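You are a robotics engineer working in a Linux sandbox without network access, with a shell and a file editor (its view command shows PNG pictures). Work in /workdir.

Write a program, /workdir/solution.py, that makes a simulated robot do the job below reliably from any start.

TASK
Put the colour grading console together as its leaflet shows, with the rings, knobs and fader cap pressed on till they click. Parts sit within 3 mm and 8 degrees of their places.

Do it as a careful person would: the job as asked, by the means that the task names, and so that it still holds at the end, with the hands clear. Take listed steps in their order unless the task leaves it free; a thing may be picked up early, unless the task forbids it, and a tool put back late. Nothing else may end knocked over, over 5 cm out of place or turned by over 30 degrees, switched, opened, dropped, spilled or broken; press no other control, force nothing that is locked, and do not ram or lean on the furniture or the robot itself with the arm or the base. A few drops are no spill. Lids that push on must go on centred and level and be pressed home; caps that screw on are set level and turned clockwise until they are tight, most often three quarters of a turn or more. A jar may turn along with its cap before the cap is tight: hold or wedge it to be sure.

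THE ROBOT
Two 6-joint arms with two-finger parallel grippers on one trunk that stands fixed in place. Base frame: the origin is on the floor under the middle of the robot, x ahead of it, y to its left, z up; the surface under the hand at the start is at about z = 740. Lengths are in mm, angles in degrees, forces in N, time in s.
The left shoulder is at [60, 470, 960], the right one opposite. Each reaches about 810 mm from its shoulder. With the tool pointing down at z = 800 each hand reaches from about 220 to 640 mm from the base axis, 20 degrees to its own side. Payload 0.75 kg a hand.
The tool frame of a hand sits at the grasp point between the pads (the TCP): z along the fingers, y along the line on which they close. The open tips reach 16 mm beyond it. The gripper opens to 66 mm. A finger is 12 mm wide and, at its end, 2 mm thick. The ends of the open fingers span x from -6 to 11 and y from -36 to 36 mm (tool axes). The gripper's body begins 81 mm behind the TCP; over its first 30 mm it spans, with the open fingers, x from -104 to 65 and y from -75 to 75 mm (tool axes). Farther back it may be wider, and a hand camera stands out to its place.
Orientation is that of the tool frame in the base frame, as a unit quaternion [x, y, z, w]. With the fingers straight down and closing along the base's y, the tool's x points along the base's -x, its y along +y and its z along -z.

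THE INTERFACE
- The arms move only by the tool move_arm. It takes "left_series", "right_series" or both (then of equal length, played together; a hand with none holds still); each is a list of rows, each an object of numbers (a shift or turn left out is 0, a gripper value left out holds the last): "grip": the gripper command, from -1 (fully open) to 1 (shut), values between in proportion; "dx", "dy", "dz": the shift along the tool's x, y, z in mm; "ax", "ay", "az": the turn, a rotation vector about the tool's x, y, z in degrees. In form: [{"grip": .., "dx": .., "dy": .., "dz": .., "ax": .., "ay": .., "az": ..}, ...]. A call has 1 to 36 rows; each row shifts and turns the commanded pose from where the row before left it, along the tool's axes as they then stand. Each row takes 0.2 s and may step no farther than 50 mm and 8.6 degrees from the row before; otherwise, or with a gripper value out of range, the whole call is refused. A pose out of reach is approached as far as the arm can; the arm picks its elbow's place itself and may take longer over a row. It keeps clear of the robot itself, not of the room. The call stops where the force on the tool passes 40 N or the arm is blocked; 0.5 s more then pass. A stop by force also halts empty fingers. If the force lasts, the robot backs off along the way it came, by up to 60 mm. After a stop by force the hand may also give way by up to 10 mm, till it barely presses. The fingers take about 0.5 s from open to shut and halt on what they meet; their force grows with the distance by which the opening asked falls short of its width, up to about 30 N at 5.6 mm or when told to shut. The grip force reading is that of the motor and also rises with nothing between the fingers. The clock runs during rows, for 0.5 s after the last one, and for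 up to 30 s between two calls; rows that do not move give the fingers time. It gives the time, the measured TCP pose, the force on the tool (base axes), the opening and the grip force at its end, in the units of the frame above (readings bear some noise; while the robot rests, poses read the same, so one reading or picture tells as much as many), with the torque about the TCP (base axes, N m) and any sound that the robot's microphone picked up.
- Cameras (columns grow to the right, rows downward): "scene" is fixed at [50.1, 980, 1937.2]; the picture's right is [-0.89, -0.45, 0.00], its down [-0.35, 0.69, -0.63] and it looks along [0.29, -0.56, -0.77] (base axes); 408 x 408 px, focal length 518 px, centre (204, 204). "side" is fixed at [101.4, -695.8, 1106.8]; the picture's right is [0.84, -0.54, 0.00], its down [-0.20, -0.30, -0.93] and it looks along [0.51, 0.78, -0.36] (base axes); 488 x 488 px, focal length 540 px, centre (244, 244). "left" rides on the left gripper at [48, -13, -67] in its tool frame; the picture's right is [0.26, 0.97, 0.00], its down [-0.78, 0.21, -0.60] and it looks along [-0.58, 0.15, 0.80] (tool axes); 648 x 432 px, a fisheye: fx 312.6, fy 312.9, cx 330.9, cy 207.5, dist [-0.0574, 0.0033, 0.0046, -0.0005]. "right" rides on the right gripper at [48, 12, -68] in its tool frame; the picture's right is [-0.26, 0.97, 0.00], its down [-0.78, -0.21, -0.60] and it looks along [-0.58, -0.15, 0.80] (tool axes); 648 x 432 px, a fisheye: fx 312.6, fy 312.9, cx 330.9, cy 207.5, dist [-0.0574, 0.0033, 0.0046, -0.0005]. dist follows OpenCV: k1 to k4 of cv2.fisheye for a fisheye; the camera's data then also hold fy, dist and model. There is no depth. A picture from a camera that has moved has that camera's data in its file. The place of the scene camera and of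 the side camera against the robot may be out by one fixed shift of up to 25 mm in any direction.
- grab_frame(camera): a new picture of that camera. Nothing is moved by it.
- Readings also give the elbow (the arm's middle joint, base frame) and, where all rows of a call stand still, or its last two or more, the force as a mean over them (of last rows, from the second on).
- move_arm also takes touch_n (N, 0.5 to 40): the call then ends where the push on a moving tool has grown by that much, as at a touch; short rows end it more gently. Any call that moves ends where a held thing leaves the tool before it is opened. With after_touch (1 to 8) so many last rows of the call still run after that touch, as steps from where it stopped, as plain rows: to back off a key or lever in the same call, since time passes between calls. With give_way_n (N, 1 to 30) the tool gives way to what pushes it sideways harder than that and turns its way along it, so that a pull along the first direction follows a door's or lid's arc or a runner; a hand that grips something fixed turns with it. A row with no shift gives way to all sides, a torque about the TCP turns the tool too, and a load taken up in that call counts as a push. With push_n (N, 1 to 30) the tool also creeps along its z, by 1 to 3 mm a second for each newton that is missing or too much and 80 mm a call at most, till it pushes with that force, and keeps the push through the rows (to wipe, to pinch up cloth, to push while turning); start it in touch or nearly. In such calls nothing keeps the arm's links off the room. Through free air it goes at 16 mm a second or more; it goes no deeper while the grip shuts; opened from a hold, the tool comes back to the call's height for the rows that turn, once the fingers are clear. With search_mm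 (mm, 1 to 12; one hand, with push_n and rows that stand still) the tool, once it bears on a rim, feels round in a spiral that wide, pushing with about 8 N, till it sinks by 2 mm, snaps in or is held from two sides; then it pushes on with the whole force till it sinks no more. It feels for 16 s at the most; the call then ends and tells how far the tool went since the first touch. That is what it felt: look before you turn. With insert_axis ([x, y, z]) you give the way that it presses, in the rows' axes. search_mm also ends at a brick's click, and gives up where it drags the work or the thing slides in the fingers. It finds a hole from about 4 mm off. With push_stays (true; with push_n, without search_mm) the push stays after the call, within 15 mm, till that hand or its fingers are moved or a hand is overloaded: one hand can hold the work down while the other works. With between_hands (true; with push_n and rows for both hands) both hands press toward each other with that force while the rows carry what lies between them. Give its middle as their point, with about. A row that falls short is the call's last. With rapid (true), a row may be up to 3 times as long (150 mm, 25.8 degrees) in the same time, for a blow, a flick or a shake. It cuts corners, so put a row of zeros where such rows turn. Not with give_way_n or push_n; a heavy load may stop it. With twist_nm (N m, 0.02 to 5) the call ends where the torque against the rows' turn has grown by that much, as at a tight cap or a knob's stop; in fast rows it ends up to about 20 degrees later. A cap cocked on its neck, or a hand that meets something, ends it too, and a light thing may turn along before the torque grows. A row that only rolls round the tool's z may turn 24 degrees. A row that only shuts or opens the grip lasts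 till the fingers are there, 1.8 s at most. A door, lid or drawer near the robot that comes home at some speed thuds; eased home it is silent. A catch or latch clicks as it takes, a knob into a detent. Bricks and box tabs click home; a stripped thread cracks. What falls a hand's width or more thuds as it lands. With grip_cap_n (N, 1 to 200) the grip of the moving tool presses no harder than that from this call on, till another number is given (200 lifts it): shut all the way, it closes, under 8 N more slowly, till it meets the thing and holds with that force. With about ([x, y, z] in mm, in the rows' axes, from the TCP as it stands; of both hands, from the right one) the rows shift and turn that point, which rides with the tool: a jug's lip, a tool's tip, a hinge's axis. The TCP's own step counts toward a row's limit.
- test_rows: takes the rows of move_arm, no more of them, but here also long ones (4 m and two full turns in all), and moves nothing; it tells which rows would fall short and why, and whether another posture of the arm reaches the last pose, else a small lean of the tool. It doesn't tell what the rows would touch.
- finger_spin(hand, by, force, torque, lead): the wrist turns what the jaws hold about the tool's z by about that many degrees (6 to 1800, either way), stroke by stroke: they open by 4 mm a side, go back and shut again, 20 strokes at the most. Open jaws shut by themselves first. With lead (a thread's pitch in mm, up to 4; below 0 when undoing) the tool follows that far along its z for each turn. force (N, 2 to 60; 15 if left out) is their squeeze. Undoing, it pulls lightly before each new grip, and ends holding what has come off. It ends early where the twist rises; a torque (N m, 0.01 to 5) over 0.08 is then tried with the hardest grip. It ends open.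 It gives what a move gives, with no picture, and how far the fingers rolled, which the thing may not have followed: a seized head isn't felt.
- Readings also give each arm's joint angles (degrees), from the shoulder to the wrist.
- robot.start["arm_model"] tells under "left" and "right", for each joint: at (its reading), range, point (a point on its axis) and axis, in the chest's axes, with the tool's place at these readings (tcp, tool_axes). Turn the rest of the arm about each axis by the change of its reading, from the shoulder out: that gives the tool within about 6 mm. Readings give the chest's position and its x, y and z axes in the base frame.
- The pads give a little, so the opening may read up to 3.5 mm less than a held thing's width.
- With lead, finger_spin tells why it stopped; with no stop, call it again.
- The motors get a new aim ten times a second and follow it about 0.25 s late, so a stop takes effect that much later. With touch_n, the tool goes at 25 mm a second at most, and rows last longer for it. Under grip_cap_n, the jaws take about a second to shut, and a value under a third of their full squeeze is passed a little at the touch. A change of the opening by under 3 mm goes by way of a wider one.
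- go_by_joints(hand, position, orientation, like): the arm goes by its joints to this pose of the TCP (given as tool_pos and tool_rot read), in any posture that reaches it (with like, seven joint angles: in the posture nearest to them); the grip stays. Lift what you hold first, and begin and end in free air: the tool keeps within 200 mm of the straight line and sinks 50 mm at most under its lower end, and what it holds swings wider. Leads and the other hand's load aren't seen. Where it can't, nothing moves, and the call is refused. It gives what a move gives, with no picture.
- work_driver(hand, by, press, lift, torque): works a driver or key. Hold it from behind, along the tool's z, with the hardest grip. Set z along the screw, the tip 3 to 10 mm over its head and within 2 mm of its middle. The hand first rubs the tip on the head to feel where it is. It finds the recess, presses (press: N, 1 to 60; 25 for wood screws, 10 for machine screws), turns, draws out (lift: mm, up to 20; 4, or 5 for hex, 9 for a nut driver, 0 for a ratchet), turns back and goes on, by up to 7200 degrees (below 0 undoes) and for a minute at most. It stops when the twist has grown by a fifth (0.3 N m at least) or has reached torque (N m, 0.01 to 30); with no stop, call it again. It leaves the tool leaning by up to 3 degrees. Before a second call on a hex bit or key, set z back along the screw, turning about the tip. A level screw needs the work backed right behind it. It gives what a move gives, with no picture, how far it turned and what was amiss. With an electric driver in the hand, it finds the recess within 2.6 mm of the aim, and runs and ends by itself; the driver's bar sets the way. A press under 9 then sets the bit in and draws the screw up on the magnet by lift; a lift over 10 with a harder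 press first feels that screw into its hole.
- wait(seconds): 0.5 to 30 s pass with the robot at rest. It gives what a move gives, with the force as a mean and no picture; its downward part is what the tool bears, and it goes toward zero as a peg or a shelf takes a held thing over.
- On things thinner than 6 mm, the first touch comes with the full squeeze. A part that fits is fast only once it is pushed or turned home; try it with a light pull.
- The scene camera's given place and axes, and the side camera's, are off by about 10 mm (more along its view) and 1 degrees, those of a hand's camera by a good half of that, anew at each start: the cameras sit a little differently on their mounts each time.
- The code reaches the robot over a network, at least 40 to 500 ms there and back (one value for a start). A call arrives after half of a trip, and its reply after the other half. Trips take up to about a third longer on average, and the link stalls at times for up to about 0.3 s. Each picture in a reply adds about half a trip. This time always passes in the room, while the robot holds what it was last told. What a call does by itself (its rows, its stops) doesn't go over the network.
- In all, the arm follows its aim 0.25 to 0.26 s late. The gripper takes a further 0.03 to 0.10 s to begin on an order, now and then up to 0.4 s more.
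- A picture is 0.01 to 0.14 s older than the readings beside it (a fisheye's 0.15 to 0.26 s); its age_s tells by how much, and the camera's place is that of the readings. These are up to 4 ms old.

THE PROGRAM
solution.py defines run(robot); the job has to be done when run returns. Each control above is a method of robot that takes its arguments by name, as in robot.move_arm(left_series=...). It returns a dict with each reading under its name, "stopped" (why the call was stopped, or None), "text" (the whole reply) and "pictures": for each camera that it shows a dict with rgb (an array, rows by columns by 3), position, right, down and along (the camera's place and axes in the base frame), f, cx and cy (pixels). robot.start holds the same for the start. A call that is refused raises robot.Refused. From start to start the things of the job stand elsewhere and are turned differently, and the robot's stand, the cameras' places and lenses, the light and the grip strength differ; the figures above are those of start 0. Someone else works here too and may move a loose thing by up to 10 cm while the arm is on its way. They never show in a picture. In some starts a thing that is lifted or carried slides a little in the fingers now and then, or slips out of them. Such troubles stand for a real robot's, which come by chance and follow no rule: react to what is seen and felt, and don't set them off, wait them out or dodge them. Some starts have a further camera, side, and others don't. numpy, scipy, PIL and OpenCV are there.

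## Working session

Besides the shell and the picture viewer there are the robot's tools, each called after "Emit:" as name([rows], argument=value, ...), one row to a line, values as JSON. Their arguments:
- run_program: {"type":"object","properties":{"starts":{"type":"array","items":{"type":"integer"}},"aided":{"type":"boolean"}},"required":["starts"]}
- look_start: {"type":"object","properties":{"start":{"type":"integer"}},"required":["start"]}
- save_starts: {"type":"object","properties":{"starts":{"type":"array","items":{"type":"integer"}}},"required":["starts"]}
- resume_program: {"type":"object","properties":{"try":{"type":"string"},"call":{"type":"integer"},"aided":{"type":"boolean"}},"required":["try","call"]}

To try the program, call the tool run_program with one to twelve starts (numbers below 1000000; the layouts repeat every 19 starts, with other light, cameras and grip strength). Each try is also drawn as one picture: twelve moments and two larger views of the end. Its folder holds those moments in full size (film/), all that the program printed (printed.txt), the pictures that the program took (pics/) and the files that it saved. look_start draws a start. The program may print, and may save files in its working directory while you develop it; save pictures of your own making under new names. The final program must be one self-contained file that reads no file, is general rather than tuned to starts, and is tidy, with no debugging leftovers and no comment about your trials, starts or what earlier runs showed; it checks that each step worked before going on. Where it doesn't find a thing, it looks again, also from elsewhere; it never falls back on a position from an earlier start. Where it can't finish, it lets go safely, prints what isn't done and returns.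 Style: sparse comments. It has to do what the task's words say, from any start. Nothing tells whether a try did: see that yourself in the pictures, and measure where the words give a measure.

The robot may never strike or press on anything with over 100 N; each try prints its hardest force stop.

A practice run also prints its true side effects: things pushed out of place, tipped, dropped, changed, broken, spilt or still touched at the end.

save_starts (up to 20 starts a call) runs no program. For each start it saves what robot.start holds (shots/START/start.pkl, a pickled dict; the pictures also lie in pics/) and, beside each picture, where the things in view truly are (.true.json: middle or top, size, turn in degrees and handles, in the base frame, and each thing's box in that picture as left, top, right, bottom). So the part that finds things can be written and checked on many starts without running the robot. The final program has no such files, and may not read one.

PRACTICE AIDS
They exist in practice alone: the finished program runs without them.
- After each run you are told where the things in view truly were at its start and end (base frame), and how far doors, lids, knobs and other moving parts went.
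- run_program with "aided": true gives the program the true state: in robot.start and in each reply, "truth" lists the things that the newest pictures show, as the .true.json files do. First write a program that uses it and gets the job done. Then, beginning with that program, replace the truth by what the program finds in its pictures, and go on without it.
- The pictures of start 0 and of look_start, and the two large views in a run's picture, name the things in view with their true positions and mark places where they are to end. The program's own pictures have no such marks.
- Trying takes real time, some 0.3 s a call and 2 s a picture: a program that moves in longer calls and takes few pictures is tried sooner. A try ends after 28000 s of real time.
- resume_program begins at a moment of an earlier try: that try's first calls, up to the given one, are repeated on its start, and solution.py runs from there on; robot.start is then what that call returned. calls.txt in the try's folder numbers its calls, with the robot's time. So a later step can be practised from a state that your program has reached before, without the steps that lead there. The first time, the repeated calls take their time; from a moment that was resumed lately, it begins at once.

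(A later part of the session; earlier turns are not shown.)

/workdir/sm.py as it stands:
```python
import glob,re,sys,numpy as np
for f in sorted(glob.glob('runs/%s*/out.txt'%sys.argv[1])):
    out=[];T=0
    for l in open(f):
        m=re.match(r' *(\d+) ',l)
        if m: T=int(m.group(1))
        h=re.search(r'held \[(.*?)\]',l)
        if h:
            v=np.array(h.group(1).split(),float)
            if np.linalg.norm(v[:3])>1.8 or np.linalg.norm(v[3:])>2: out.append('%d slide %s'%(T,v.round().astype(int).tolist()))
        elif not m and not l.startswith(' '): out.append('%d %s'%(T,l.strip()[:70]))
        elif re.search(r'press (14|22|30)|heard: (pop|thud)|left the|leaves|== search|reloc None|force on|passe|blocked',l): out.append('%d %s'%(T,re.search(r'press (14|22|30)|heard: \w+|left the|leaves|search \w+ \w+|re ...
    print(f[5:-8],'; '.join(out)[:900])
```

Emit:
run_program(starts=[112,113,114,115,116,117,118,123,124,126,129,130])

```text
start 112: the program ran to its end; ended at 590 s after 570 calls; force stops 0; side effects: none; picture: runs/015_start112/film.png
truly, at the start (base frame, mm): grading console case middle [503.0, -95.0, 763.0], turned -86.0 degrees; trackball middle [421.0, 109.0, 765.0], turned -85.0 degrees; trackball middle [491.0, 115.0, 765.0], turned -85.0 degrees; trackball middle [561.0, 120.0, 765.0], turned -85.0 degrees; black trackball ring middle [672.0, -313.0, 749.0], turned 67.0 degrees; grey trackball ring middle [357.0, -313.0, 749.0], turned 122.0 degrees; white trackball ring middle [514.0, -305.0, 749.0], turned 69.0 degrees; red trim knob middle [525.0, 202.0, 749.0], turned 91.0 degrees; green trim knob middle [614.0, 182.0, 749.0], turned 78.0 degrees; blue trim knob middle [439.0, 215.0, 749.0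], turned 114.0 degrees; yellow fader cap middle [610.0, 229.0, 749.0], turned -14.0 degrees; ball rest middle [491.0, 115.0, 744.0], turned -85.0 degrees; brass thumb nut middle [440.0, -475.0, 747.0], turned 90.0 degrees; brass thumb nut middle [500.0, -475.0, 747.0], turned 90.0 degrees; red film gate middle [575.0, -468.0, 760.0], turned -5.0 degrees; white guide roller middle [433.0, -540.0, 752.0], turned -90.0 degrees
truly, at the end (base frame, mm): grading console case middle [503.0, -95.0, 763.0], turned -86.0 degrees; trackball middle [473.0, -97.0, 783.0], turned -101.0 degrees; trackball middle [480.0, -192.0, 783.0], turned -43.0 degrees; trackball middle [467.0, -2.0, 783.0], turned -99.0 degrees; black trackball ring middle [672.0, -313.0, 749.0], turned 67.0 degrees; grey trackball ring middle [357.0, -313.0, 749.0], turned 122.0 degrees; white trackball ring middle [514.0, -305.0, 749.0], turned 69.0 degrees; red trim knob middle [525.0, 202.0, 749.0], turned 91.0 degrees; green trim knob middle [614.0, 182.0, 749.0], turned 78.0 degrees; blue trim knob middle [439.0, 215.0, 749.0], turned 114.0 degrees; yellow fader cap middle [610.0, 229.0, 749.0], turned -14.0 degrees; brass thumb nut middle [440.0, -475.0, 747.0], turned 90.0 degrees; white guide roller middle [433.0, -540.0, 752.0], turned -90.0 degrees; white guide roller middle [491.0, -540.0, 752.0], turned -90.0 degrees; brass thumb nut middle [500.0, -475.0, 747.0], turned 90.0 degrees; steel sprocket middle [556.0, -540.0, 752.0], turned -65.0 degrees

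start 113: the program ran to its end; ended at 602 s after 516 calls; force stops 1, the hardest at 40 N; side effects: none; picture: runs/015_start113/film.png
truly, at the start (base frame, mm): grading console case middle [553.0, -90.0, 763.0], turned -93.0 degrees; trackball middle [445.0, 120.0, 765.0], turned -90.0 degrees; trackball middle [515.0, 120.0, 765.0], turned -90.0 degrees; trackball middle [585.0, 120.0, 765.0], turned -90.0 degrees; black trackball ring middle [619.0, -326.0, 749.0], turned 121.0 degrees; grey trackball ring middle [374.0, -216.0, 749.0], turned 60.0 degrees; white trackball ring middle [518.0, -345.0, 749.0], turned 106.0 degrees; red trim knob middle [382.0, 102.0, 749.0], turned 64.0 degrees; green trim knob middle [632.0, 177.0, 749.0], turned 62.0 degrees; blue trim knob middle [456.0, 193.0, 749.0], turned 108.0 degrees; yellow fader cap middle [529.0, 232.0, 749.0], turned -19.0 degrees; ball rest middle [515.0, 120.0, 744.0], turned -90.0 degrees; brass thumb nut middle [440.0, -475.0, 747.0], turned 90.0 degrees
truly, at the end (base frame, mm): grading console case middle [553.0, -90.0, 763.0], turned -93.0 degrees; trackball middle [518.0, -183.0, 783.0], turned -114.0 degrees; trackball middle [523.0, -88.0, 783.0], turned -104.0 degrees; trackball middle [528.0, 7.0, 783.0], turned -94.0 degrees; black trackball ring middle [528.0, 7.0, 781.0], turned 152.0 degrees; grey trackball ring middle [523.0, -88.0, 781.0], turned 60.0 degrees; white trackball ring middle [518.0, -183.0, 781.0], turned 122.0 degrees; red trim knob middle [611.0, 25.0, 784.0], turned 73.0 degrees; green trim knob middle [609.0, -22.0, 784.0], turned 4.0 degrees; blue trim knob middle [606.0, -70.0, 784.0], turned 49.0 degrees; yellow fader cap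 middle [599.0, -200.0, 784.0], turned 87.0 degrees; brass thumb nut middle [440.0, -475.0, 747.0], turned 90.0 degrees; white guide roller middle [433.0, -540.0, 752.0], turned -90.0 degrees; white guide roller middle [491.0, -540.0, 752.0], turned -90.0 degrees; brass thumb nut middle [500.0, -475.0, 747.0], turned 90.0 degrees; steel sprocket middle [556.0, -540.0, 752.0], turned -65.0 degrees

start 114: the program ran to its end; ended at 643 s after 520 calls; force stops 0; side effects: none; picture: runs/015_start114/film.png
truly, at the start (base frame, mm): grading console case middle [488.0, -100.0, 763.0], turned -84.0 degrees; trackball middle [504.0, 117.0, 765.0], turned -93.0 degrees; trackball middle [574.0, 113.0, 765.0], turned -93.0 degrees; trackball middle [644.0, 109.0, 765.0], turned -93.0 degrees; black trackball ring middle [636.0, -288.0, 749.0], turned 94.0 degrees; grey trackball ring middle [399.0, -315.0, 749.0], turned 110.0 degrees; white trackball ring middle [539.0, -309.0, 749.0], turned 102.0 degrees; red trim knob middle [434.0, 145.0, 749.0], turned 115.0 degrees; green trim knob middle [571.0, 234.0, 749.0], turned 87.0 degrees; blue trim knob middle [523.0, 242.0, 749.0], turned 87.0 degrees; yellow fader cap middle [658.0, 182.0, 749.0], turned 6.0 degrees; brass thumb nut middle [440.0, -475.0, 747.0], turned 90.0 degrees
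truly, at the end (base frame, mm): grading console case middle [488.0, -100.0, 763.0], turned -84.0 degrees; trackball middle [468.0, -198.0, 783.0], turned -120.0 degrees; trackball middle [447.0, -9.0, 783.0], turned -109.0 degrees; trackball middle [458.0, -103.0, 783.0], turned -146.0 degrees; black trackball ring middle [448.0, -9.0, 781.0], turned 126.0 degrees; grey trackball ring middle [458.0, -104.0, 781.0], turned 127.0 degrees; white trackball ring middle [468.0, -198.0, 781.0], turned 117.0 degrees; red trim knob middle [527.0, 22.0, 784.0], turned 111.0 degrees; green trim knob middle [532.0, -25.0, 784.0], turned 28.0 degrees; blue trim knob middle [537.0, -73.0, 784.0], turned 28.0 degrees; yellow fader cap middle [551.0, -202.0, 784.0], turned -84.0 degrees; white guide roller middle [433.0, -540.0, 752.0], turned -90.0 degrees; brass thumb nut middle [440.0, -475.0, 747.0], turned 90.0 degrees; white guide roller middle [491.0, -540.0, 752.0], turned -90.0 degrees; brass thumb nut middle [500.0, -475.0, 747.0], turned 90.0 degrees; steel sprocket middle [556.0, -540.0, 752.0], turned -65.0 degrees

start 115: the program ran to its end; ended at 564 s after 502 calls; force stops 0; side effects: none; picture: runs/015_start115/film.png
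truly, at the start (base frame, mm): grading console case middle [481.0, -88.0, 763.0], turned -100.0 degrees; trackball middle [388.0, 125.0, 765.0], turned -92.0 degrees; trackball middle [458.0, 123.0, 765.0], turned -92.0 degrees; trackball middle [528.0, 120.0, 765.0], turned -92.0 degrees; black trackball ring middle [624.0, -304.0, 749.0], turned 98.0 degrees; grey trackball ring middle [412.0, -320.0, 749.0], turned 111.0 degrees; white trackball ring middle [544.0, -337.0, 749.0], turned 88.0 degrees; red trim knob middle [527.0, 234.0, 749.0], turned 53.0 degrees; green trim knob middle [622.0, 129.0, 749.0], turned 106.0 degrees; blue trim knob middle [445.0, 200.0, 749.0], turned 87.0 degrees; yellow fader cap middle [690.0, 153.0, 749.0], turned -23.0 degrees; ball rest middle [458.0, 123.0, 744.0], turned -92.0 degrees; brass thumb nut middle [440.0, -475.0, 747.0], turned 90.0 degrees; brass thumb nut middle [500.0, -475.0, 747.0], turned 90.0 degrees; red film gate middle [575.0, -468.0, 760.0], turned -5.0 degrees; white guide roller middle [433.0, -540.0, 752.0], turned -90.0 degrees
truly, at the end (base frame, mm): grading console case middle [481.0, -88.0, 763.0], turned -100.0 degrees; trackball middle [451.0, -82.0, 783.0], turned -98.0 degrees; trackball middle [434.0, -175.0, 783.0], turned -112.0 degrees; trackball middle [468.0, 12.0, 783.0], turned -103.0 degrees; black trackball ring middle [468.0, 11.0, 781.0], turned 130.0 degrees; grey trackball ring middle [451.0, -82.0, 781.0], turned 132.0 degrees; white trackball ring middle [434.0, -176.0, 781.0], turned 110.0 degrees; red trim knob middle [553.0, 19.0, 784.0], turned 37.0 degrees; green trim knob middle [544.0, -28.0, 784.0], turned 60.0 degrees; blue trim knob middle [536.0, -75.0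, 784.0], turned 41.0 degrees; yellow fader cap middle [512.0, -203.0, 784.0], turned -101.0 degrees; white guide roller middle [433.0, -540.0, 752.0], turned -90.0 degrees; brass thumb nut middle [440.0, -475.0, 747.0], turned 90.0 degrees; white guide roller middle [491.0, -540.0, 752.0], turned -90.0 degrees; brass thumb nut middle [500.0, -475.0, 747.0], turned 90.0 degrees; steel sprocket middle [556.0, -540.0, 752.0], turned -65.0 degrees

start 116: the program ran to its end; ended at 676 s after 516 calls; force stops 0; side effects: none; picture: runs/015_start116/film.png
truly, at the start (base frame, mm): grading console case middle [537.0, -79.0, 763.0], turned -92.0 degrees; trackball middle [398.0, 132.0, 765.0], turned -89.0 degrees; trackball middle [468.0, 133.0, 765.0], turned -89.0 degrees; trackball middle [538.0, 134.0, 765.0], turned -89.0 degrees; black trackball ring middle [644.0, -349.0, 749.0], turned 88.0 degrees; grey trackball ring middle [309.0, -248.0, 749.0], turned 75.0 degrees; white trackball ring middle [397.0, -307.0, 749.0], turned 81.0 degrees; red trim knob middle [495.0, 191.0, 749.0], turned 96.0 degrees; green trim knob middle [562.0, 200.0, 749.0], turned 92.0 degrees; blue trim knob middle [440.0, 192.0, 749.0], turned 70.0 degrees; yellow fader cap middle [536.0, 242.0, 749.0], turned -4.0 degrees; ball rest middle [468.0, 133.0, 744.0], turned -89.0 degrees
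truly, at the end (base frame, mm): grading console case middle [537.0, -79.0, 763.0], turned -92.0 degrees; trackball middle [508.0, -78.0, 783.0], turned -109.0 degrees; trackball middle [505.0, -173.0, 783.0], turned -108.0 degrees; trackball middle [511.0, 17.0, 783.0], turned -97.0 degrees; black trackball ring middle [511.0, 17.0, 781.0], turned 126.0 degrees; grey trackball ring middle [507.0, -78.0, 781.0], turned 75.0 degrees; white trackball ring middle [504.0, -173.0, 781.0], turned 89.0 degrees; red trim knob middle [594.0, 37.0, 784.0], turned 85.0 degrees; green trim knob middle [592.0, -11.0, 784.0], turned 39.0 degrees; blue trim knob middle [590.0, -59.0, 784.0], turned 26.0 degrees; yellow fader cap middle [586.0, -189.0, 784.0], turned 87.0 degrees; white guide roller middle [433.0, -540.0, 752.0], turned -90.0 degrees; brass thumb nut middle [440.0, -475.0, 747.0], turned 90.0 degrees; white guide roller middle [491.0, -540.0, 752.0], turned -90.0 degrees; brass thumb nut middle [500.0, -475.0, 747.0], turned 90.0 degrees; steel sprocket middle [556.0, -540.0, 752.0], turned -65.0 degrees

start 117: the program ran to its end; ended at 604 s after 494 calls; force stops 1, the hardest at 40 N; side effects: none; picture: runs/015_start117/film.png
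truly, at the start (base frame, mm): grading console case middle [547.0, -92.0, 763.0], turned -80.0 degrees; trackball middle [437.0, 131.0, 765.0], turned -95.0 degrees; trackball middle [507.0, 126.0, 765.0], turned -95.0 degrees; trackball middle [576.0, 120.0, 765.0], turned -95.0 degrees; black trackball ring middle [621.0, -339.0, 749.0], turned 79.0 degrees; grey trackball ring middle [332.0, -270.0, 749.0], turned 97.0 degrees; white trackball ring middle [486.0, -343.0, 749.0], turned 104.0 degrees; red trim knob middle [643.0, 198.0, 749.0], turned 125.0 degrees; green trim knob middle [577.0, 202.0, 749.0], turned 77.0 degrees; blue trim knob middle [358.0, 103.0, 749.0], turned 94.0 degrees; yellow fader cap middle [529.0, 231.0, 749.0], turned 2.0 degrees; ball rest middle [507.0, 126.0, 744.0], turned -95.0 degrees
truly, at the end (base frame, mm): grading console case middle [547.0, -92.0, 763.0], turned -80.0 degrees; trackball middle [534.0, -191.0, 783.0], turned -121.0 degrees; trackball middle [518.0, -97.0, 783.0], turned -112.0 degrees; trackball middle [502.0, -4.0, 783.0], turned -109.0 degrees; black trackball ring middle [502.0, -4.0, 781.0], turned 113.0 degrees; grey trackball ring middle [518.0, -97.0, 781.0], turned 116.0 degrees; white trackball ring middle [534.0, -191.0, 781.0], turned 118.0 degrees; red trim knob middle [579.0, 33.0, 784.0], turned 110.0 degrees; green trim knob middle [587.0, -15.0, 784.0], turned 28.0 degrees; blue trim knob middle [595.0, -62.0, 784.0], turned 68.0 degrees; yellow fader cap middle [617.0, -190.0, 784.0], turned -80.0 degrees; white guide roller middle [433.0, -540.0, 752.0], turned -90.0 degrees; brass thumb nut middle [440.0, -475.0, 747.0], turned 90.0 degrees; white guide roller middle [491.0,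 -540.0, 752.0], turned -90.0 degrees; brass thumb nut middle [500.0, -475.0, 747.0], turned 90.0 degrees; steel sprocket middle [556.0, -540.0, 752.0], turned -65.0 degrees

start 118: the program ran to its end; ended at 558 s after 476 calls; force stops 0; side effects: none; picture: runs/015_start118/film.png
truly, at the start (base frame, mm): grading console case middle [505.0, -86.0, 763.0], turned -78.0 degrees; trackball middle [465.0, 128.0, 765.0], turned -91.0 degrees; trackball middle [535.0, 127.0, 765.0], turned -91.0 degrees; trackball middle [605.0, 126.0, 765.0], turned -91.0 degrees; black trackball ring middle [688.0, -298.0, 749.0], turned 106.0 degrees; grey trackball ring middle [411.0, -319.0, 749.0], turned 110.0 degrees; white trackball ring middle [549.0, -346.0, 749.0], turned 69.0 degrees; red trim knob middle [559.0, 233.0, 749.0], turned 103.0 degrees; green trim knob middle [515.0, 211.0, 749.0], turned 75.0 degrees; blue trim knob middle [438.0, 232.0, 749.0], turned 110.0 degrees; yellow fader cap middle [621.0, 200.0, 749.0], turned 22.0 degrees; ball rest middle [535.0, 127.0, 744.0], turned -91.0 degrees; brass thumb nut middle [440.0, -475.0, 747.0], turned 90.0 degrees; brass thumb nut middle [500.0, -475.0, 747.0], turned 90.0 degrees; red film gate middle [575.0, -468.0, 760.0], turned -5.0 degrees; white guide roller middle [433.0, -540.0, 752.0], turned -90.0 degrees
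truly, at the end (base frame, mm): grading console case middle [505.0, -86.0, 763.0], turned -78.0 degrees; trackball middle [495.0, -185.0, 783.0], turned -115.0 degrees; trackball middle [476.0, -92.0, 783.0], turned -108.0 degrees; trackball middle [456.0, 1.0, 783.0], turned -105.0 degrees; black trackball ring middle [456.0, 1.0, 781.0], turned 140.0 degrees; grey trackball ring middle [476.0, -92.0, 781.0], turned 129.0 degrees; white trackball ring middle [495.0, -185.0, 781.0], turned 88.0 degrees; red trim knob middle [532.0, 40.0, 784.0], turned 133.0 degrees; green trim knob middle [542.0, -7.0, 784.0], turned 59.0 degrees; blue trim knob middle [552.0, -54.0, 784.0], turned 68.0 degrees; yellow fader cap middle [578.0, -181.0, 784.0], turned -79.0 degrees; brass thumb nut middle [440.0, -475.0, 747.0], turned 90.0 degrees; white guide roller middle [433.0, -540.0, 752.0], turned -90.0 degrees; white guide roller middle [491.0, -540.0, 752.0], turned -90.0 degrees; brass thumb nut middle [500.0, -475.0, 747.0], turned 90.0 degrees; steel sprocket middle [556.0, -540.0, 752.0], turned -65.0 degrees

start 123: the program ran to its end; ended at 660 s after 493 calls; force stops 1, the hardest at 40 N; side effects: none; picture: runs/015_start123/film.png
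truly, at the start (base frame, mm): grading console case middle [497.0, -95.0, 763.0], turned -100.0 degrees; trackball middle [466.0, 133.0, 765.0], turned -93.0 degrees; trackball middle [536.0, 129.0, 765.0], turned -93.0 degrees; trackball middle [606.0, 125.0, 765.0], turned -93.0 degrees; black trackball ring middle [664.0, -211.0, 749.0], turned 92.0 degrees; grey trackball ring middle [402.0, -321.0, 749.0], turned 83.0 degrees; white trackball ring middle [563.0, -322.0, 749.0], turned 62.0 degrees; red trim knob middle [506.0, 234.0, 749.0], turned 115.0 degrees; green trim knob middle [573.0, 190.0, 749.0], turned 77.0 degrees; blue trim knob middle [352.0, 87.0, 749.0], turned 87.0 degrees; yellow fader cap middle [683.0, 172.0, 749.0], turned -43.0 degrees; ball rest middle [536.0, 129.0, 744.0], turned -93.0 degrees; brass thumb nut middle [440.0, -475.0, 747.0], turned 90.0 degrees
truly, at the end (base frame, mm): grading console case middle [497.0, -95.0, 763.0], turned -100.0 degrees; trackball middle [451.0, -183.0, 783.0], turned -114.0 degrees; trackball middle [467.0, -89.0, 783.0], turned -110.0 degrees; trackball middle [484.0, 4.0, 783.0], turned -101.0 degrees; black trackball ring middle [484.0, 4.0, 781.0], turned 117.0 degrees; grey trackball ring middle [467.0, -90.0, 781.0], turned 102.0 degrees; white trackball ring middle [451.0, -183.0, 781.0], turned 87.0 degrees; red trim knob middle [569.0, 12.0, 784.0], turned 101.0 degrees; green trim knob middle [560.0, -35.0, 784.0], turned 24.0 degrees; blue trim knob middle [552.0, -82.0, 784.0], turned 63.0 degrees; yellow fader cap middle [529.0, -210.0, 784.0], turned -100.0 degrees; white guide roller middle [433.0, -540.0, 752.0], turned -90.0 degrees; brass thumb nut middle [440.0, -475.0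, 747.0], turned 90.0 degrees; white guide roller middle [491.0, -540.0, 752.0], turned -90.0 degrees; brass thumb nut middle [500.0, -475.0, 747.0], turned 90.0 degrees; steel sprocket middle [556.0, -540.0, 752.0], turned -65.0 degrees

start 124: the program ran to its end; ended at 873 s after 524 calls; force stops 0; side effects: none; picture: runs/015_start124/film.png
truly, at the start (base frame, mm): grading console case middle [504.0, -103.0, 763.0], turned -96.0 degrees; trackball middle [485.0, 121.0, 765.0], turned -93.0 degrees; trackball middle [555.0, 117.0, 765.0], turned -93.0 degrees; trackball middle [625.0, 113.0, 765.0], turned -93.0 degrees; black trackball ring middle [657.0, -262.0, 749.0], turned 61.0 degrees; grey trackball ring middle [352.0, -240.0, 749.0], turned 86.0 degrees; white trackball ring middle [486.0, -305.0, 749.0], turned 90.0 degrees; red trim knob middle [400.0, 143.0, 749.0], turned 54.0 degrees; green trim knob middle [583.0, 199.0, 749.0], turned 84.0 degrees; blue trim knob middle [501.0, 222.0, 749.0], turned 53.0 degrees; yellow fader cap middle [674.0, 196.0, 749.0], turned 6.0 degrees; brass thumb nut middle [440.0, -475.0, 747.0], turned 90.0 degrees; brass thumb nut middle [500.0, -475.0, 747.0], turned 90.0 degrees; red film gate middle [575.0, -468.0, 760.0], turned -5.0 degrees; ball rest middle [555.0, 117.0, 744.0], turned -93.0 degrees; white guide roller middle [433.0, -540.0, 752.0], turned -90.0 degrees
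truly, at the end (base frame, mm): grading console case middle [504.0, -103.0, 763.0], turned -96.0 degrees; trackball middle [464.0, -195.0, 783.0], turned -116.0 degrees; trackball middle [473.0, -100.0, 783.0], turned -112.0 degrees; trackball middle [483.0, -5.0, 783.0], turned -109.0 degrees; black trackball ring middle [483.0, -6.0, 781.0], turned 89.0 degrees; grey trackball ring middle [474.0, -100.0, 781.0], turned 90.0 degrees; white trackball ring middle [464.0, -195.0, 781.0], turned 104.0 degrees; red trim knob middle [567.0, 9.0, 784.0], turned 56.0 degrees; green trim knob middle [562.0, -39.0, 784.0], turned 111.0 degrees; blue trim knob middle [557.0, -86.0, 784.0], turned -1.0 degrees; yellow fader cap middle [545.0, -216.0, 784.0], turned -96.0 degrees; white guide roller middle [433.0, -540.0, 752.0], turned -90.0 degrees; brass thumb nut middle [440.0, -475.0, 747.0], turned 90.0 degrees; white guide roller middle [491.0, -540.0, 752.0], turned -90.0 degrees; brass thumb nut middle [500.0, -475.0, 747.0], turned 90.0 degrees; steel sprocket middle [556.0, -540.0, 752.0], turned -65.0 degrees

start 126: the program ran to its end; ended at 442 s after 363 calls; force stops 0; side effects: none; picture: runs/015_start126/film.png
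truly, at the start (base frame, mm): grading console case middle [488.0, -106.0, 763.0], turned -94.0 degrees; trackball middle [531.0, 129.0, 765.0], turned -99.0 degrees; trackball middle [600.0, 118.0, 765.0], turned -99.0 degrees; trackball middle [669.0, 107.0, 765.0], turned -99.0 degrees; black trackball ring middle [676.0, -240.0, 749.0], turned 95.0 degrees; grey trackball ring middle [326.0, -256.0, 749.0], turned 85.0 degrees; white trackball ring middle [585.0, -328.0, 749.0], turned 110.0 degrees; red trim knob middle [439.0, 228.0, 749.0], turned 72.0 degrees; green trim knob middle [540.0, 236.0, 749.0], turned 112.0 degrees; blue trim knob middle [413.0, 95.0, 749.0], turned 67.0 degrees; yellow fader cap middle [620.0, 224.0, 749.0], turned -30.0 degrees; ball rest middle [600.0, 118.0, 744.0], turned -99.0 degrees; brass thumb nut middle [440.0, -475.0, 747.0], turned 90.0 degrees
truly, at the end (base frame, mm): grading console case middle [552.0, -115.0, 763.0], turned -108.0 degrees; trackball middle [495.0, -196.0, 783.0], turned -118.0 degrees; trackball middle [524.0, -106.0, 783.0], turned -117.0 degrees; trackball middle [553.0, -15.0, 783.0], turned -113.0 degrees; black trackball ring middle [553.0, -15.0, 781.0], turned 118.0 degrees; grey trackball ring middle [524.0, -106.0, 781.0], turned 79.0 degrees; white trackball ring middle [494.0, -196.0, 781.0], turned 111.0 degrees; red trim knob middle [439.0, 228.0, 749.0], turned 72.0 degrees; green trim knob middle [540.0, 236.0, 749.0], turned 112.0 degrees; blue trim knob middle [413.0, 95.0, 749.0], turned 67.0 degrees; yellow fader cap middle [620.0, 224.0, 749.0], turned -30.0 degrees; white guide roller middle [433.0, -540.0, 752.0], turned -90.0 degrees; brass thumb nut middle [440.0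, -475.0, 747.0], turned 90.0 degrees; white guide roller middle [491.0, -540.0, 752.0], turned -90.0 degrees; brass thumb nut middle [500.0, -475.0, 747.0], turned 90.0 degrees; steel sprocket middle [556.0, -540.0, 752.0], turned -65.0 degrees

start 129: the program ran to its end; ended at 614 s after 498 calls; force stops 0; side effects: none; picture: runs/015_start129/film.png
truly, at the start (base frame, mm): grading console case middle [502.0, -99.0, 763.0], turned -87.0 degrees; trackball middle [382.0, 111.0, 765.0], turned -83.0 degrees; trackball middle [452.0, 119.0, 765.0], turned -83.0 degrees; trackball middle [521.0, 128.0, 765.0], turned -83.0 degrees; black trackball ring middle [693.0, -286.0, 749.0], turned 69.0 degrees; grey trackball ring middle [316.0, -211.0, 749.0], turned 87.0 degrees; white trackball ring middle [589.0, -312.0, 749.0], turned 61.0 degrees; red trim knob middle [502.0, 200.0, 749.0], turned 100.0 degrees; green trim knob middle [628.0, 87.0, 749.0], turned 90.0 degrees; blue trim knob middle [545.0, 236.0, 749.0], turned 88.0 degrees; yellow fader cap middle [679.0, 134.0, 749.0], turned -12.0 degrees; brass thumb nut middle [440.0, -475.0, 747.0], turned 90.0 degrees; brass thumb nut middle [500.0, -475.0, 747.0], turned 90.0 degrees; red film gate middle [575.0, -468.0, 760.0], turned -5.0 degrees; white guide roller middle [433.0, -540.0, 752.0], turned -90.0 degrees; white guide roller middle [491.0, -540.0, 752.0], turned -90.0 degrees
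truly, at the end (base frame, mm): grading console case middle [502.0, -99.0, 763.0], turned -87.0 degrees; trackball middle [471.0, -100.0, 783.0], turned -102.0 degrees; trackball middle [477.0, -195.0, 783.0], turned -105.0 degrees; trackball middle [467.0, -5.0, 783.0], turned -92.0 degrees; black trackball ring middle [467.0, -5.0, 781.0], turned 93.0 degrees; grey trackball ring middle [472.0, -100.0, 781.0], turned 84.0 degrees; white trackball ring middle [476.0, -195.0, 781.0], turned 77.0 degrees; red trim knob middle [548.0, 22.0, 784.0], turned 89.0 degrees; green trim knob middle [550.0, -26.0, 784.0], turned 63.0 degrees; blue trim knob middle [552.0, -74.0, 784.0], turned 35.0 degrees; yellow fader cap middle [559.0, -204.0, 784.0], turned -87.0 degrees; brass thumb nut middle [440.0, -475.0, 747.0], turned 90.0 degrees; white guide roller middle [433.0, -540.0, 752.0], turned -90.0 degrees; white guide roller middle [491.0, -540.0, 752.0], turned -90.0 degrees; brass thumb nut middle [500.0, -475.0, 747.0], turned 90.0 degrees; steel sprocket middle [556.0, -540.0, 752.0], turned -65.0 degrees

start 130: the program ran to its end; ended at 573 s after 449 calls; force stops 1, the hardest at 40 N; side effects: none; picture: runs/015_start130/film.png
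truly, at the start (base frame, mm): grading console case middle [514.0, -94.0, 763.0], turned -86.0 degrees; trackball middle [433.0, 112.0, 765.0], turned -85.0 degrees; trackball middle [503.0, 118.0, 765.0], turned -85.0 degrees; trackball middle [573.0, 124.0, 765.0], turned -85.0 degrees; black trackball ring middle [613.0, -331.0, 749.0], turned 94.0 degrees; grey trackball ring middle [443.0, -341.0, 749.0], turned 87.0 degrees; white trackball ring middle [533.0, -333.0, 749.0], turned 83.0 degrees; red trim knob middle [521.0, 219.0, 749.0], turned 97.0 degrees; green trim knob middle [645.0, 169.0, 749.0], turned 103.0 degrees; blue trim knob middle [352.0, 88.0, 749.0], turned 89.0 degrees; yellow fader cap middle [616.0, 223.0, 749.0], turned -21.0 degrees; ball rest middle [503.0, 118.0, 744.0], turned -85.0 degrees; brass thumb nut middle [440.0, -475.0, 747.0], turned 90.0 degrees; brass thumb nut middle [500.0, -475.0, 747.0], turned 90.0 degrees; red film gate middle [575.0, -468.0, 760.0], turned -5.0 degrees; white guide roller middle [433.0, -540.0, 752.0], turned -90.0 degrees
truly, at the end (base frame, mm): grading console case middle [514.0, -94.0, 763.0], turned -86.0 degrees; trackball middle [492.0, -191.0, 783.0], turned -108.0 degrees; trackball middle [484.0, -96.0, 783.0], turned -99.0 degrees; trackball middle [477.0, -2.0, 783.0], turned -102.0 degrees; black trackball ring middle [477.0, -2.0, 781.0], turned 129.0 degrees; grey trackball ring middle [484.0, -96.0, 781.0], turned 109.0 degrees; white trackball ring middle [491.0, -191.0, 781.0], turned 99.0 degrees; red trim knob middle [557.0, 27.0, 784.0], turned 84.0 degrees; green trim knob middle [560.0, -20.0, 784.0], turned 54.0 degrees; blue trim knob middle [564.0, -68.0, 784.0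], turned 66.0 degrees; yellow fader cap middle [574.0, -198.0, 784.0], turned -86.0 degrees; white guide roller middle [433.0, -540.0, 752.0], turned -90.0 degrees; brass thumb nut middle [440.0, -475.0, 747.0], turned 90.0 degrees; white guide roller middle [491.0, -540.0, 752.0], turned -90.0 degrees; brass thumb nut middle [500.0, -475.0, 747.0], turned 90.0 degrees; steel sprocket middle [556.0, -540.0, 752.0], turned -65.0 degrees
```

```bash
cd /workdir && cat parts.txt && wc -l $(cat parts.txt) && python sm.py 015 | cut -c1-400
```

```text
c_geom.py c_pic.py c_console.py c_fing.py c_kin.py c_cal.py c_arm.py c_part.py c_find.py c_cell.py c_plan.py c_work.py
   84 c_geom.py
   95 c_pic.py
  130 c_console.py
   71 c_fing.py
   59 c_kin.py
   86 c_cal.py
  230 c_arm.py
   80 c_part.py
  147 c_find.py
  201 c_cell.py
  112 c_plan.py
  258 c_work.py
 1553 total
015_start112 242 reloc None; 248 reloc None; 253 reloc None; 259 reloc None; 264 reloc None; 270 reloc None; 276 reloc None; 281 reloc None; 284 black ring: it isn't where it seemed to be; 288 reloc None; 294 reloc None; 300 reloc None; 305 reloc None; 310 reloc None; 316 reloc None; 322 reloc None; 327 reloc None; 330 black ring: it isn't where it seemed to be; 334 reloc None; 340 reloc None; 345
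015_start113 357 heard: snap; 436 press 14; 597 The console is assembled.
015_start114 131 right trackball: the fingers missed it; 144 right trackball: the fingers missed it; 638 The console is assembled.
015_start115 124 right trackball: the fingers missed it; 559 The console is assembled.
015_start116 412 press 14; 501 press 14; 671 The console is assembled.
015_start117 174 middle trackball: the fingers missed it; 285 heard: snap; 294 reloc None; 600 The console is assembled.
015_start118 470 press 14; 553 The console is assembled.
015_start123 289 heard: snap; 346 white ring: the fingers missed it; 353 reloc None; 527 press 14; 655 The console is assembled.
015_start124 524 reloc None; 640 press 14; 867 The console is assembled.
015_start126 155 right trackball: the fingers missed it; 275 left trackball: the fingers missed it; 420 red knob: neither hand can reach it; 420 red knob: neither hand can reach it; 420 red knob: neither hand can reach it; 420 red knob: neither hand can reach it; 420 red knob: neither hand can reach it; 420 red knob: neither hand can reach it; 420 red knob: neither hand can reach it; 420 red knob:
015_start129 235 search white ring; 255 reloc None; 511 press 14; 609 The console is assembled.
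015_start130 235 heard: snap; 568 The console is assembled.
```

```bash
cd /workdir && cat c_cell.py
```

```text
# ---------------------------------------------------------------- what is where

class Part:
    def __init__(self, name, kind, seat):
        self.name, self.kind, self.seat = name, kind, seat
        self.pose = None     # where it was last seen loose
        self.sits = None     # the seat that it is in, if any
        self.shades = []     # a ring's shade in each close look

    def home(self):
        return self.sits is self.seat


class Bench:
    """The arms' knowledge of the console and the parts."""
    MIDDLE = vec(490, -30, 0)

    def __init__(self, robot):
        self.cal = calibration_for(robot.start)
        self.arms = [Arm(robot, side, self.cal) for side in ("right", "left")]
        self.console = None
        self.phantoms = []   # kinds and poses that a close look didn't bear out
        self.parts = [Part(f"{place} trackball", BALL, SOCKETS[k]) for place, k in (("right", 2), ("middle", 1), ("left", 0))]
        self.parts += [Part(f"{shade} ring", RING, seat) for shade, seat in zip(("black", "grey", "white"), SOCKETS)]
        self.parts += [Part(f"{colour} knob", KNOBS[colour], seat) for colour, seat in SHAFTS.items()]
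        self.parts += [Part("fader cap", CAP, FADER)]

    def use(self, arm):
        for other in self.arms:
            if other is not arm:
                other.park()
        return arm

    def table(self):
        return self.cal.height - FACE_HEIGHT

    def on_console(self, point):
        return chain(self.console, (point, np.eye(3)))

    def over_console(self, point, margin=0.0):
        return bool((abs((point - self.console[0]) @ self.console[1])[:2] < vec(*CASE) + margin).all())

    def where(self, part):
        return part.pose if part.sits is None else self.on_console(part.sits + part.kind.seated * UP)

    def hides(self, points, eye):
        """Which points of the face the seated parts hide."""
        hidden = np.zeros(len(points), bool)
        for part in self.parts:
            if part.sits is not None:
                for z in np.linspace(0, part.kind.seated + part.kind.shape.height, 4):
                    ray = points + (eye - points) * z / eye[2]
                    hidden |= np.linalg.norm((ray - part.sits)[:, :2], axis=1) < part.kind.shape.radius + 1.5
        return hidden

    def fit_console(self, arm, picture):
        camera = arm.camera(picture)
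        fit = seek_console(picture, camera, self.console, self.hides)
        place = chain(camera, inverse(fit.camera))
        if fit.sound() and place[1][2, 2] > 0.985 and abs(place[0][2] - self.cal.height) < 40:
            return fit

    def sight_console(self, arm, picture, near):
        """Sets the console's pose so that it is exact at a point of its face. Tells whether it was seen."""
        fit = self.fit_console(arm, picture)
        if fit:
            place = chain(arm.camera(picture), inverse(fit.camera))
            R = turn(yaw_of(place[1]) * UP)
            self.console = place[0] + (place[1] - R) @ near, R
        return bool(fit)

    def lookouts(self):
        """Places from which the hands' cameras cover the table."""
        for tilt, swing, z in ((33, 0, 960), (20, 45, 930)):
            for x, y in ((470, 190), (620, 190), (400, 20), (330, 250)):
                for arm in self.arms:
                    yield arm, arm.pulled_in(arm.pose((x, y * arm.sign - 60 * (arm.sign < 0), z), tilt, swing))

    def view_console(self, arm, x, y, z, tilt, swing):
        middle = self.console[0] if self.console else self.MIDDLE
        arm.travel(arm.pulled_in(arm.pose((middle[0] + x, middle[1] + y * arm.sign, z), tilt, swing)), opening=66)
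        return arm.look()

    def find_mount(self, arm):
        """Finds where a camera sits on its hand, from its fingers at several openings. Gives the pictures taken open."""
        pictures, nominal = [], self.cal.mounts[arm.side]
        for aside in (0, 40):
            for x, y, z, tilt, swing, opening in ((0, 60, 940, -10, 150, 45), (20, 0, 900, 0, 80, 22), (0, 0, 930, 25, 0, 33)):
                pictures.append(self.view_console(arm, x - aside, y + aside, z, tilt, swing))
                arm.grip(opening)
                pictures.append(arm.look())
            views = [(picture, picture.opening) for picture in pictures]
            share, mount, info = max((fit_fingers(views, nominal, shift) for shift in mount_guesses(views, nominal)),
                                     key=lambda fit: fit[0])
            if share > 0.6:
                self.cal.add_fingers(arm.side, mount, info)
                return pictures[::2]
        raise Stuck(f"the {arm.side} camera doesn't make out its fingers")

    def calibrate(self, arm):
        def learn(picture):
            pictures.append(arm.mask(picture))
            fit = self.fit_console(arm, picture)
            if fit:
                self.cal.add_view(arm.side, picture.q, fit)
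                self.console = self.cal.console()
            return bool(fit)

        pictures = []
        views = sum(learn(picture) for picture in self.find_mount(self.use(arm))[::-1])
        for x, y in ((-120, 120), (100, 150), (-150, -80), (100, -80)):
            if not views:
                views += learn(self.view_console(arm, x, y, 980, 30, 0))
        for k, spot in enumerate(((-20, 60, 870, 0, 30), (0, -30, 865, 35, 0), (-50, 20, 865, 15, -5),
                                  (-30, 0, 900, 30, 30), (-60, 60, 880, 10, 60), (0, 40, 950, 35, 0))):
            if k < 3 or views < 5:
                views += learn(self.view_console(arm, *spot))
        if views < 3:
            raise Stuck(f"the {arm.side} camera doesn't find the console")
        for picture in pictures:
            self.spot_missing(arm, arm.mask(picture))

    def loose(self, kind):
        return [part for part in self.parts if part.kind is kind and part.sits is None]

    def nearest_arm(self, point):
        return min(self.arms, key=lambda arm: np.linalg.norm((point - arm.linkage.shoulder)[:2]))

    def sightings(self, arm, picture, kind):
        def plausible(point):
            return not self.over_console(point) and np.linalg.norm((point - self.nearest_arm(point).linkage.shoulder)[:2]) < 745

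        return find_parts(picture, arm.camera(picture), kind, self.table() + 25 * (kind is BALL), plausible)

    def spot(self, arm, picture, kind, wanted=None):
        """Matches what a picture shows with the loose parts of a kind. Tells whether the wanted one was seen."""
        parts, found, matched = self.loose(kind), self.sightings(arm, picture, kind), {}
        pairs = [(distance(seen.pose, part.pose), seen, part) for seen in found for part in parts if part.pose]
        for away, seen, part in sorted(pairs, key=lambda pair: pair[0]):
            if away < (35 if seen.misfit < 1.3 else 15) and part not in matched and id(seen) not in map(id, matched.values()):
                matched[part] = seen
        for seen in found:
            takers = [part for part in sorted(parts, key=lambda part: part is not wanted)
                      if part not in matched and (part is wanted or part.pose is None)]
            known = [other.pose for other in matched.values()] + [pose for what, pose in self.phantoms if what is kind]
            if takers and seen.misfit < 1.3 and seen.visible > 0.75 and all(distance(seen.pose, pose) > 25 for pose in known):
                matched[takers[0]], takers[0].pose = seen, seen.pose
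                for part in parts:
                    part.shades = []
        if wanted in matched:
            wanted.pose = matched[wanted].pose
            if kind is RING:
                wanted.shades.append(ring_shade(picture, arm.camera(picture), wanted.pose))
        return wanted in matched

    def spot_missing(self, arm, picture):
        for kind in {part.kind for part in self.parts if self.where(part) is None}:
            self.spot(arm, picture, kind)

    def survey(self, arm, pose):
        self.use(arm).travel(pose, opening=66)
        picture = arm.look()
        self.sight_console(arm, picture, np.zeros(3))
        return picture

    def inspect(self, part):
        """Looks down on a loose part, and forgets its place if it isn't there."""
        pose = part.pose
        arm = self.nearest_arm(pose[0])
        for away, swing in ((200, 0), (270, 50)):
            picture = self.survey(arm, arm.overlook(pose[0], away, swing))
            self.spot_missing(arm, picture)
            if self.spot(arm, picture, part.kind, part):
                return
        self.phantoms.append((part.kind, pose))
        part.pose = None

    def search(self, part):
        """Looks over the table till a part is found."""
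        for _ in range(2):
            for arm, pose in sorted(self.lookouts(), key=lambda spot: (spot[0].side == "left") == (part.kind is RING)):
                self.spot_missing(arm, self.survey(arm, pose))
                if part.pose:
                    return
            self.phantoms = []
        raise Stuck(f"the {part.name} is nowhere to be seen")

    def sort_rings(self):
        """Finds all the loose rings, and tells them apart by ranking their shades."""
        rings = self.loose(RING)
        for _ in range(20):
            unsure = [ring for ring in rings if not (ring.pose and ring.shades)]
            if not unsure:
                ranked = sorted(((ring.pose, ring.shades) for ring in rings), key=lambda seen: np.median(seen[1]))
                for ring, seen in zip(rings, ranked):
                    ring.pose, ring.shades = seen
                return
            ring = max(unsure, key=lambda ring: ring.pose is not None)
            (self.inspect if ring.pose else self.search)(ring)
        raise Stuck("the rings can't be told apart")
```

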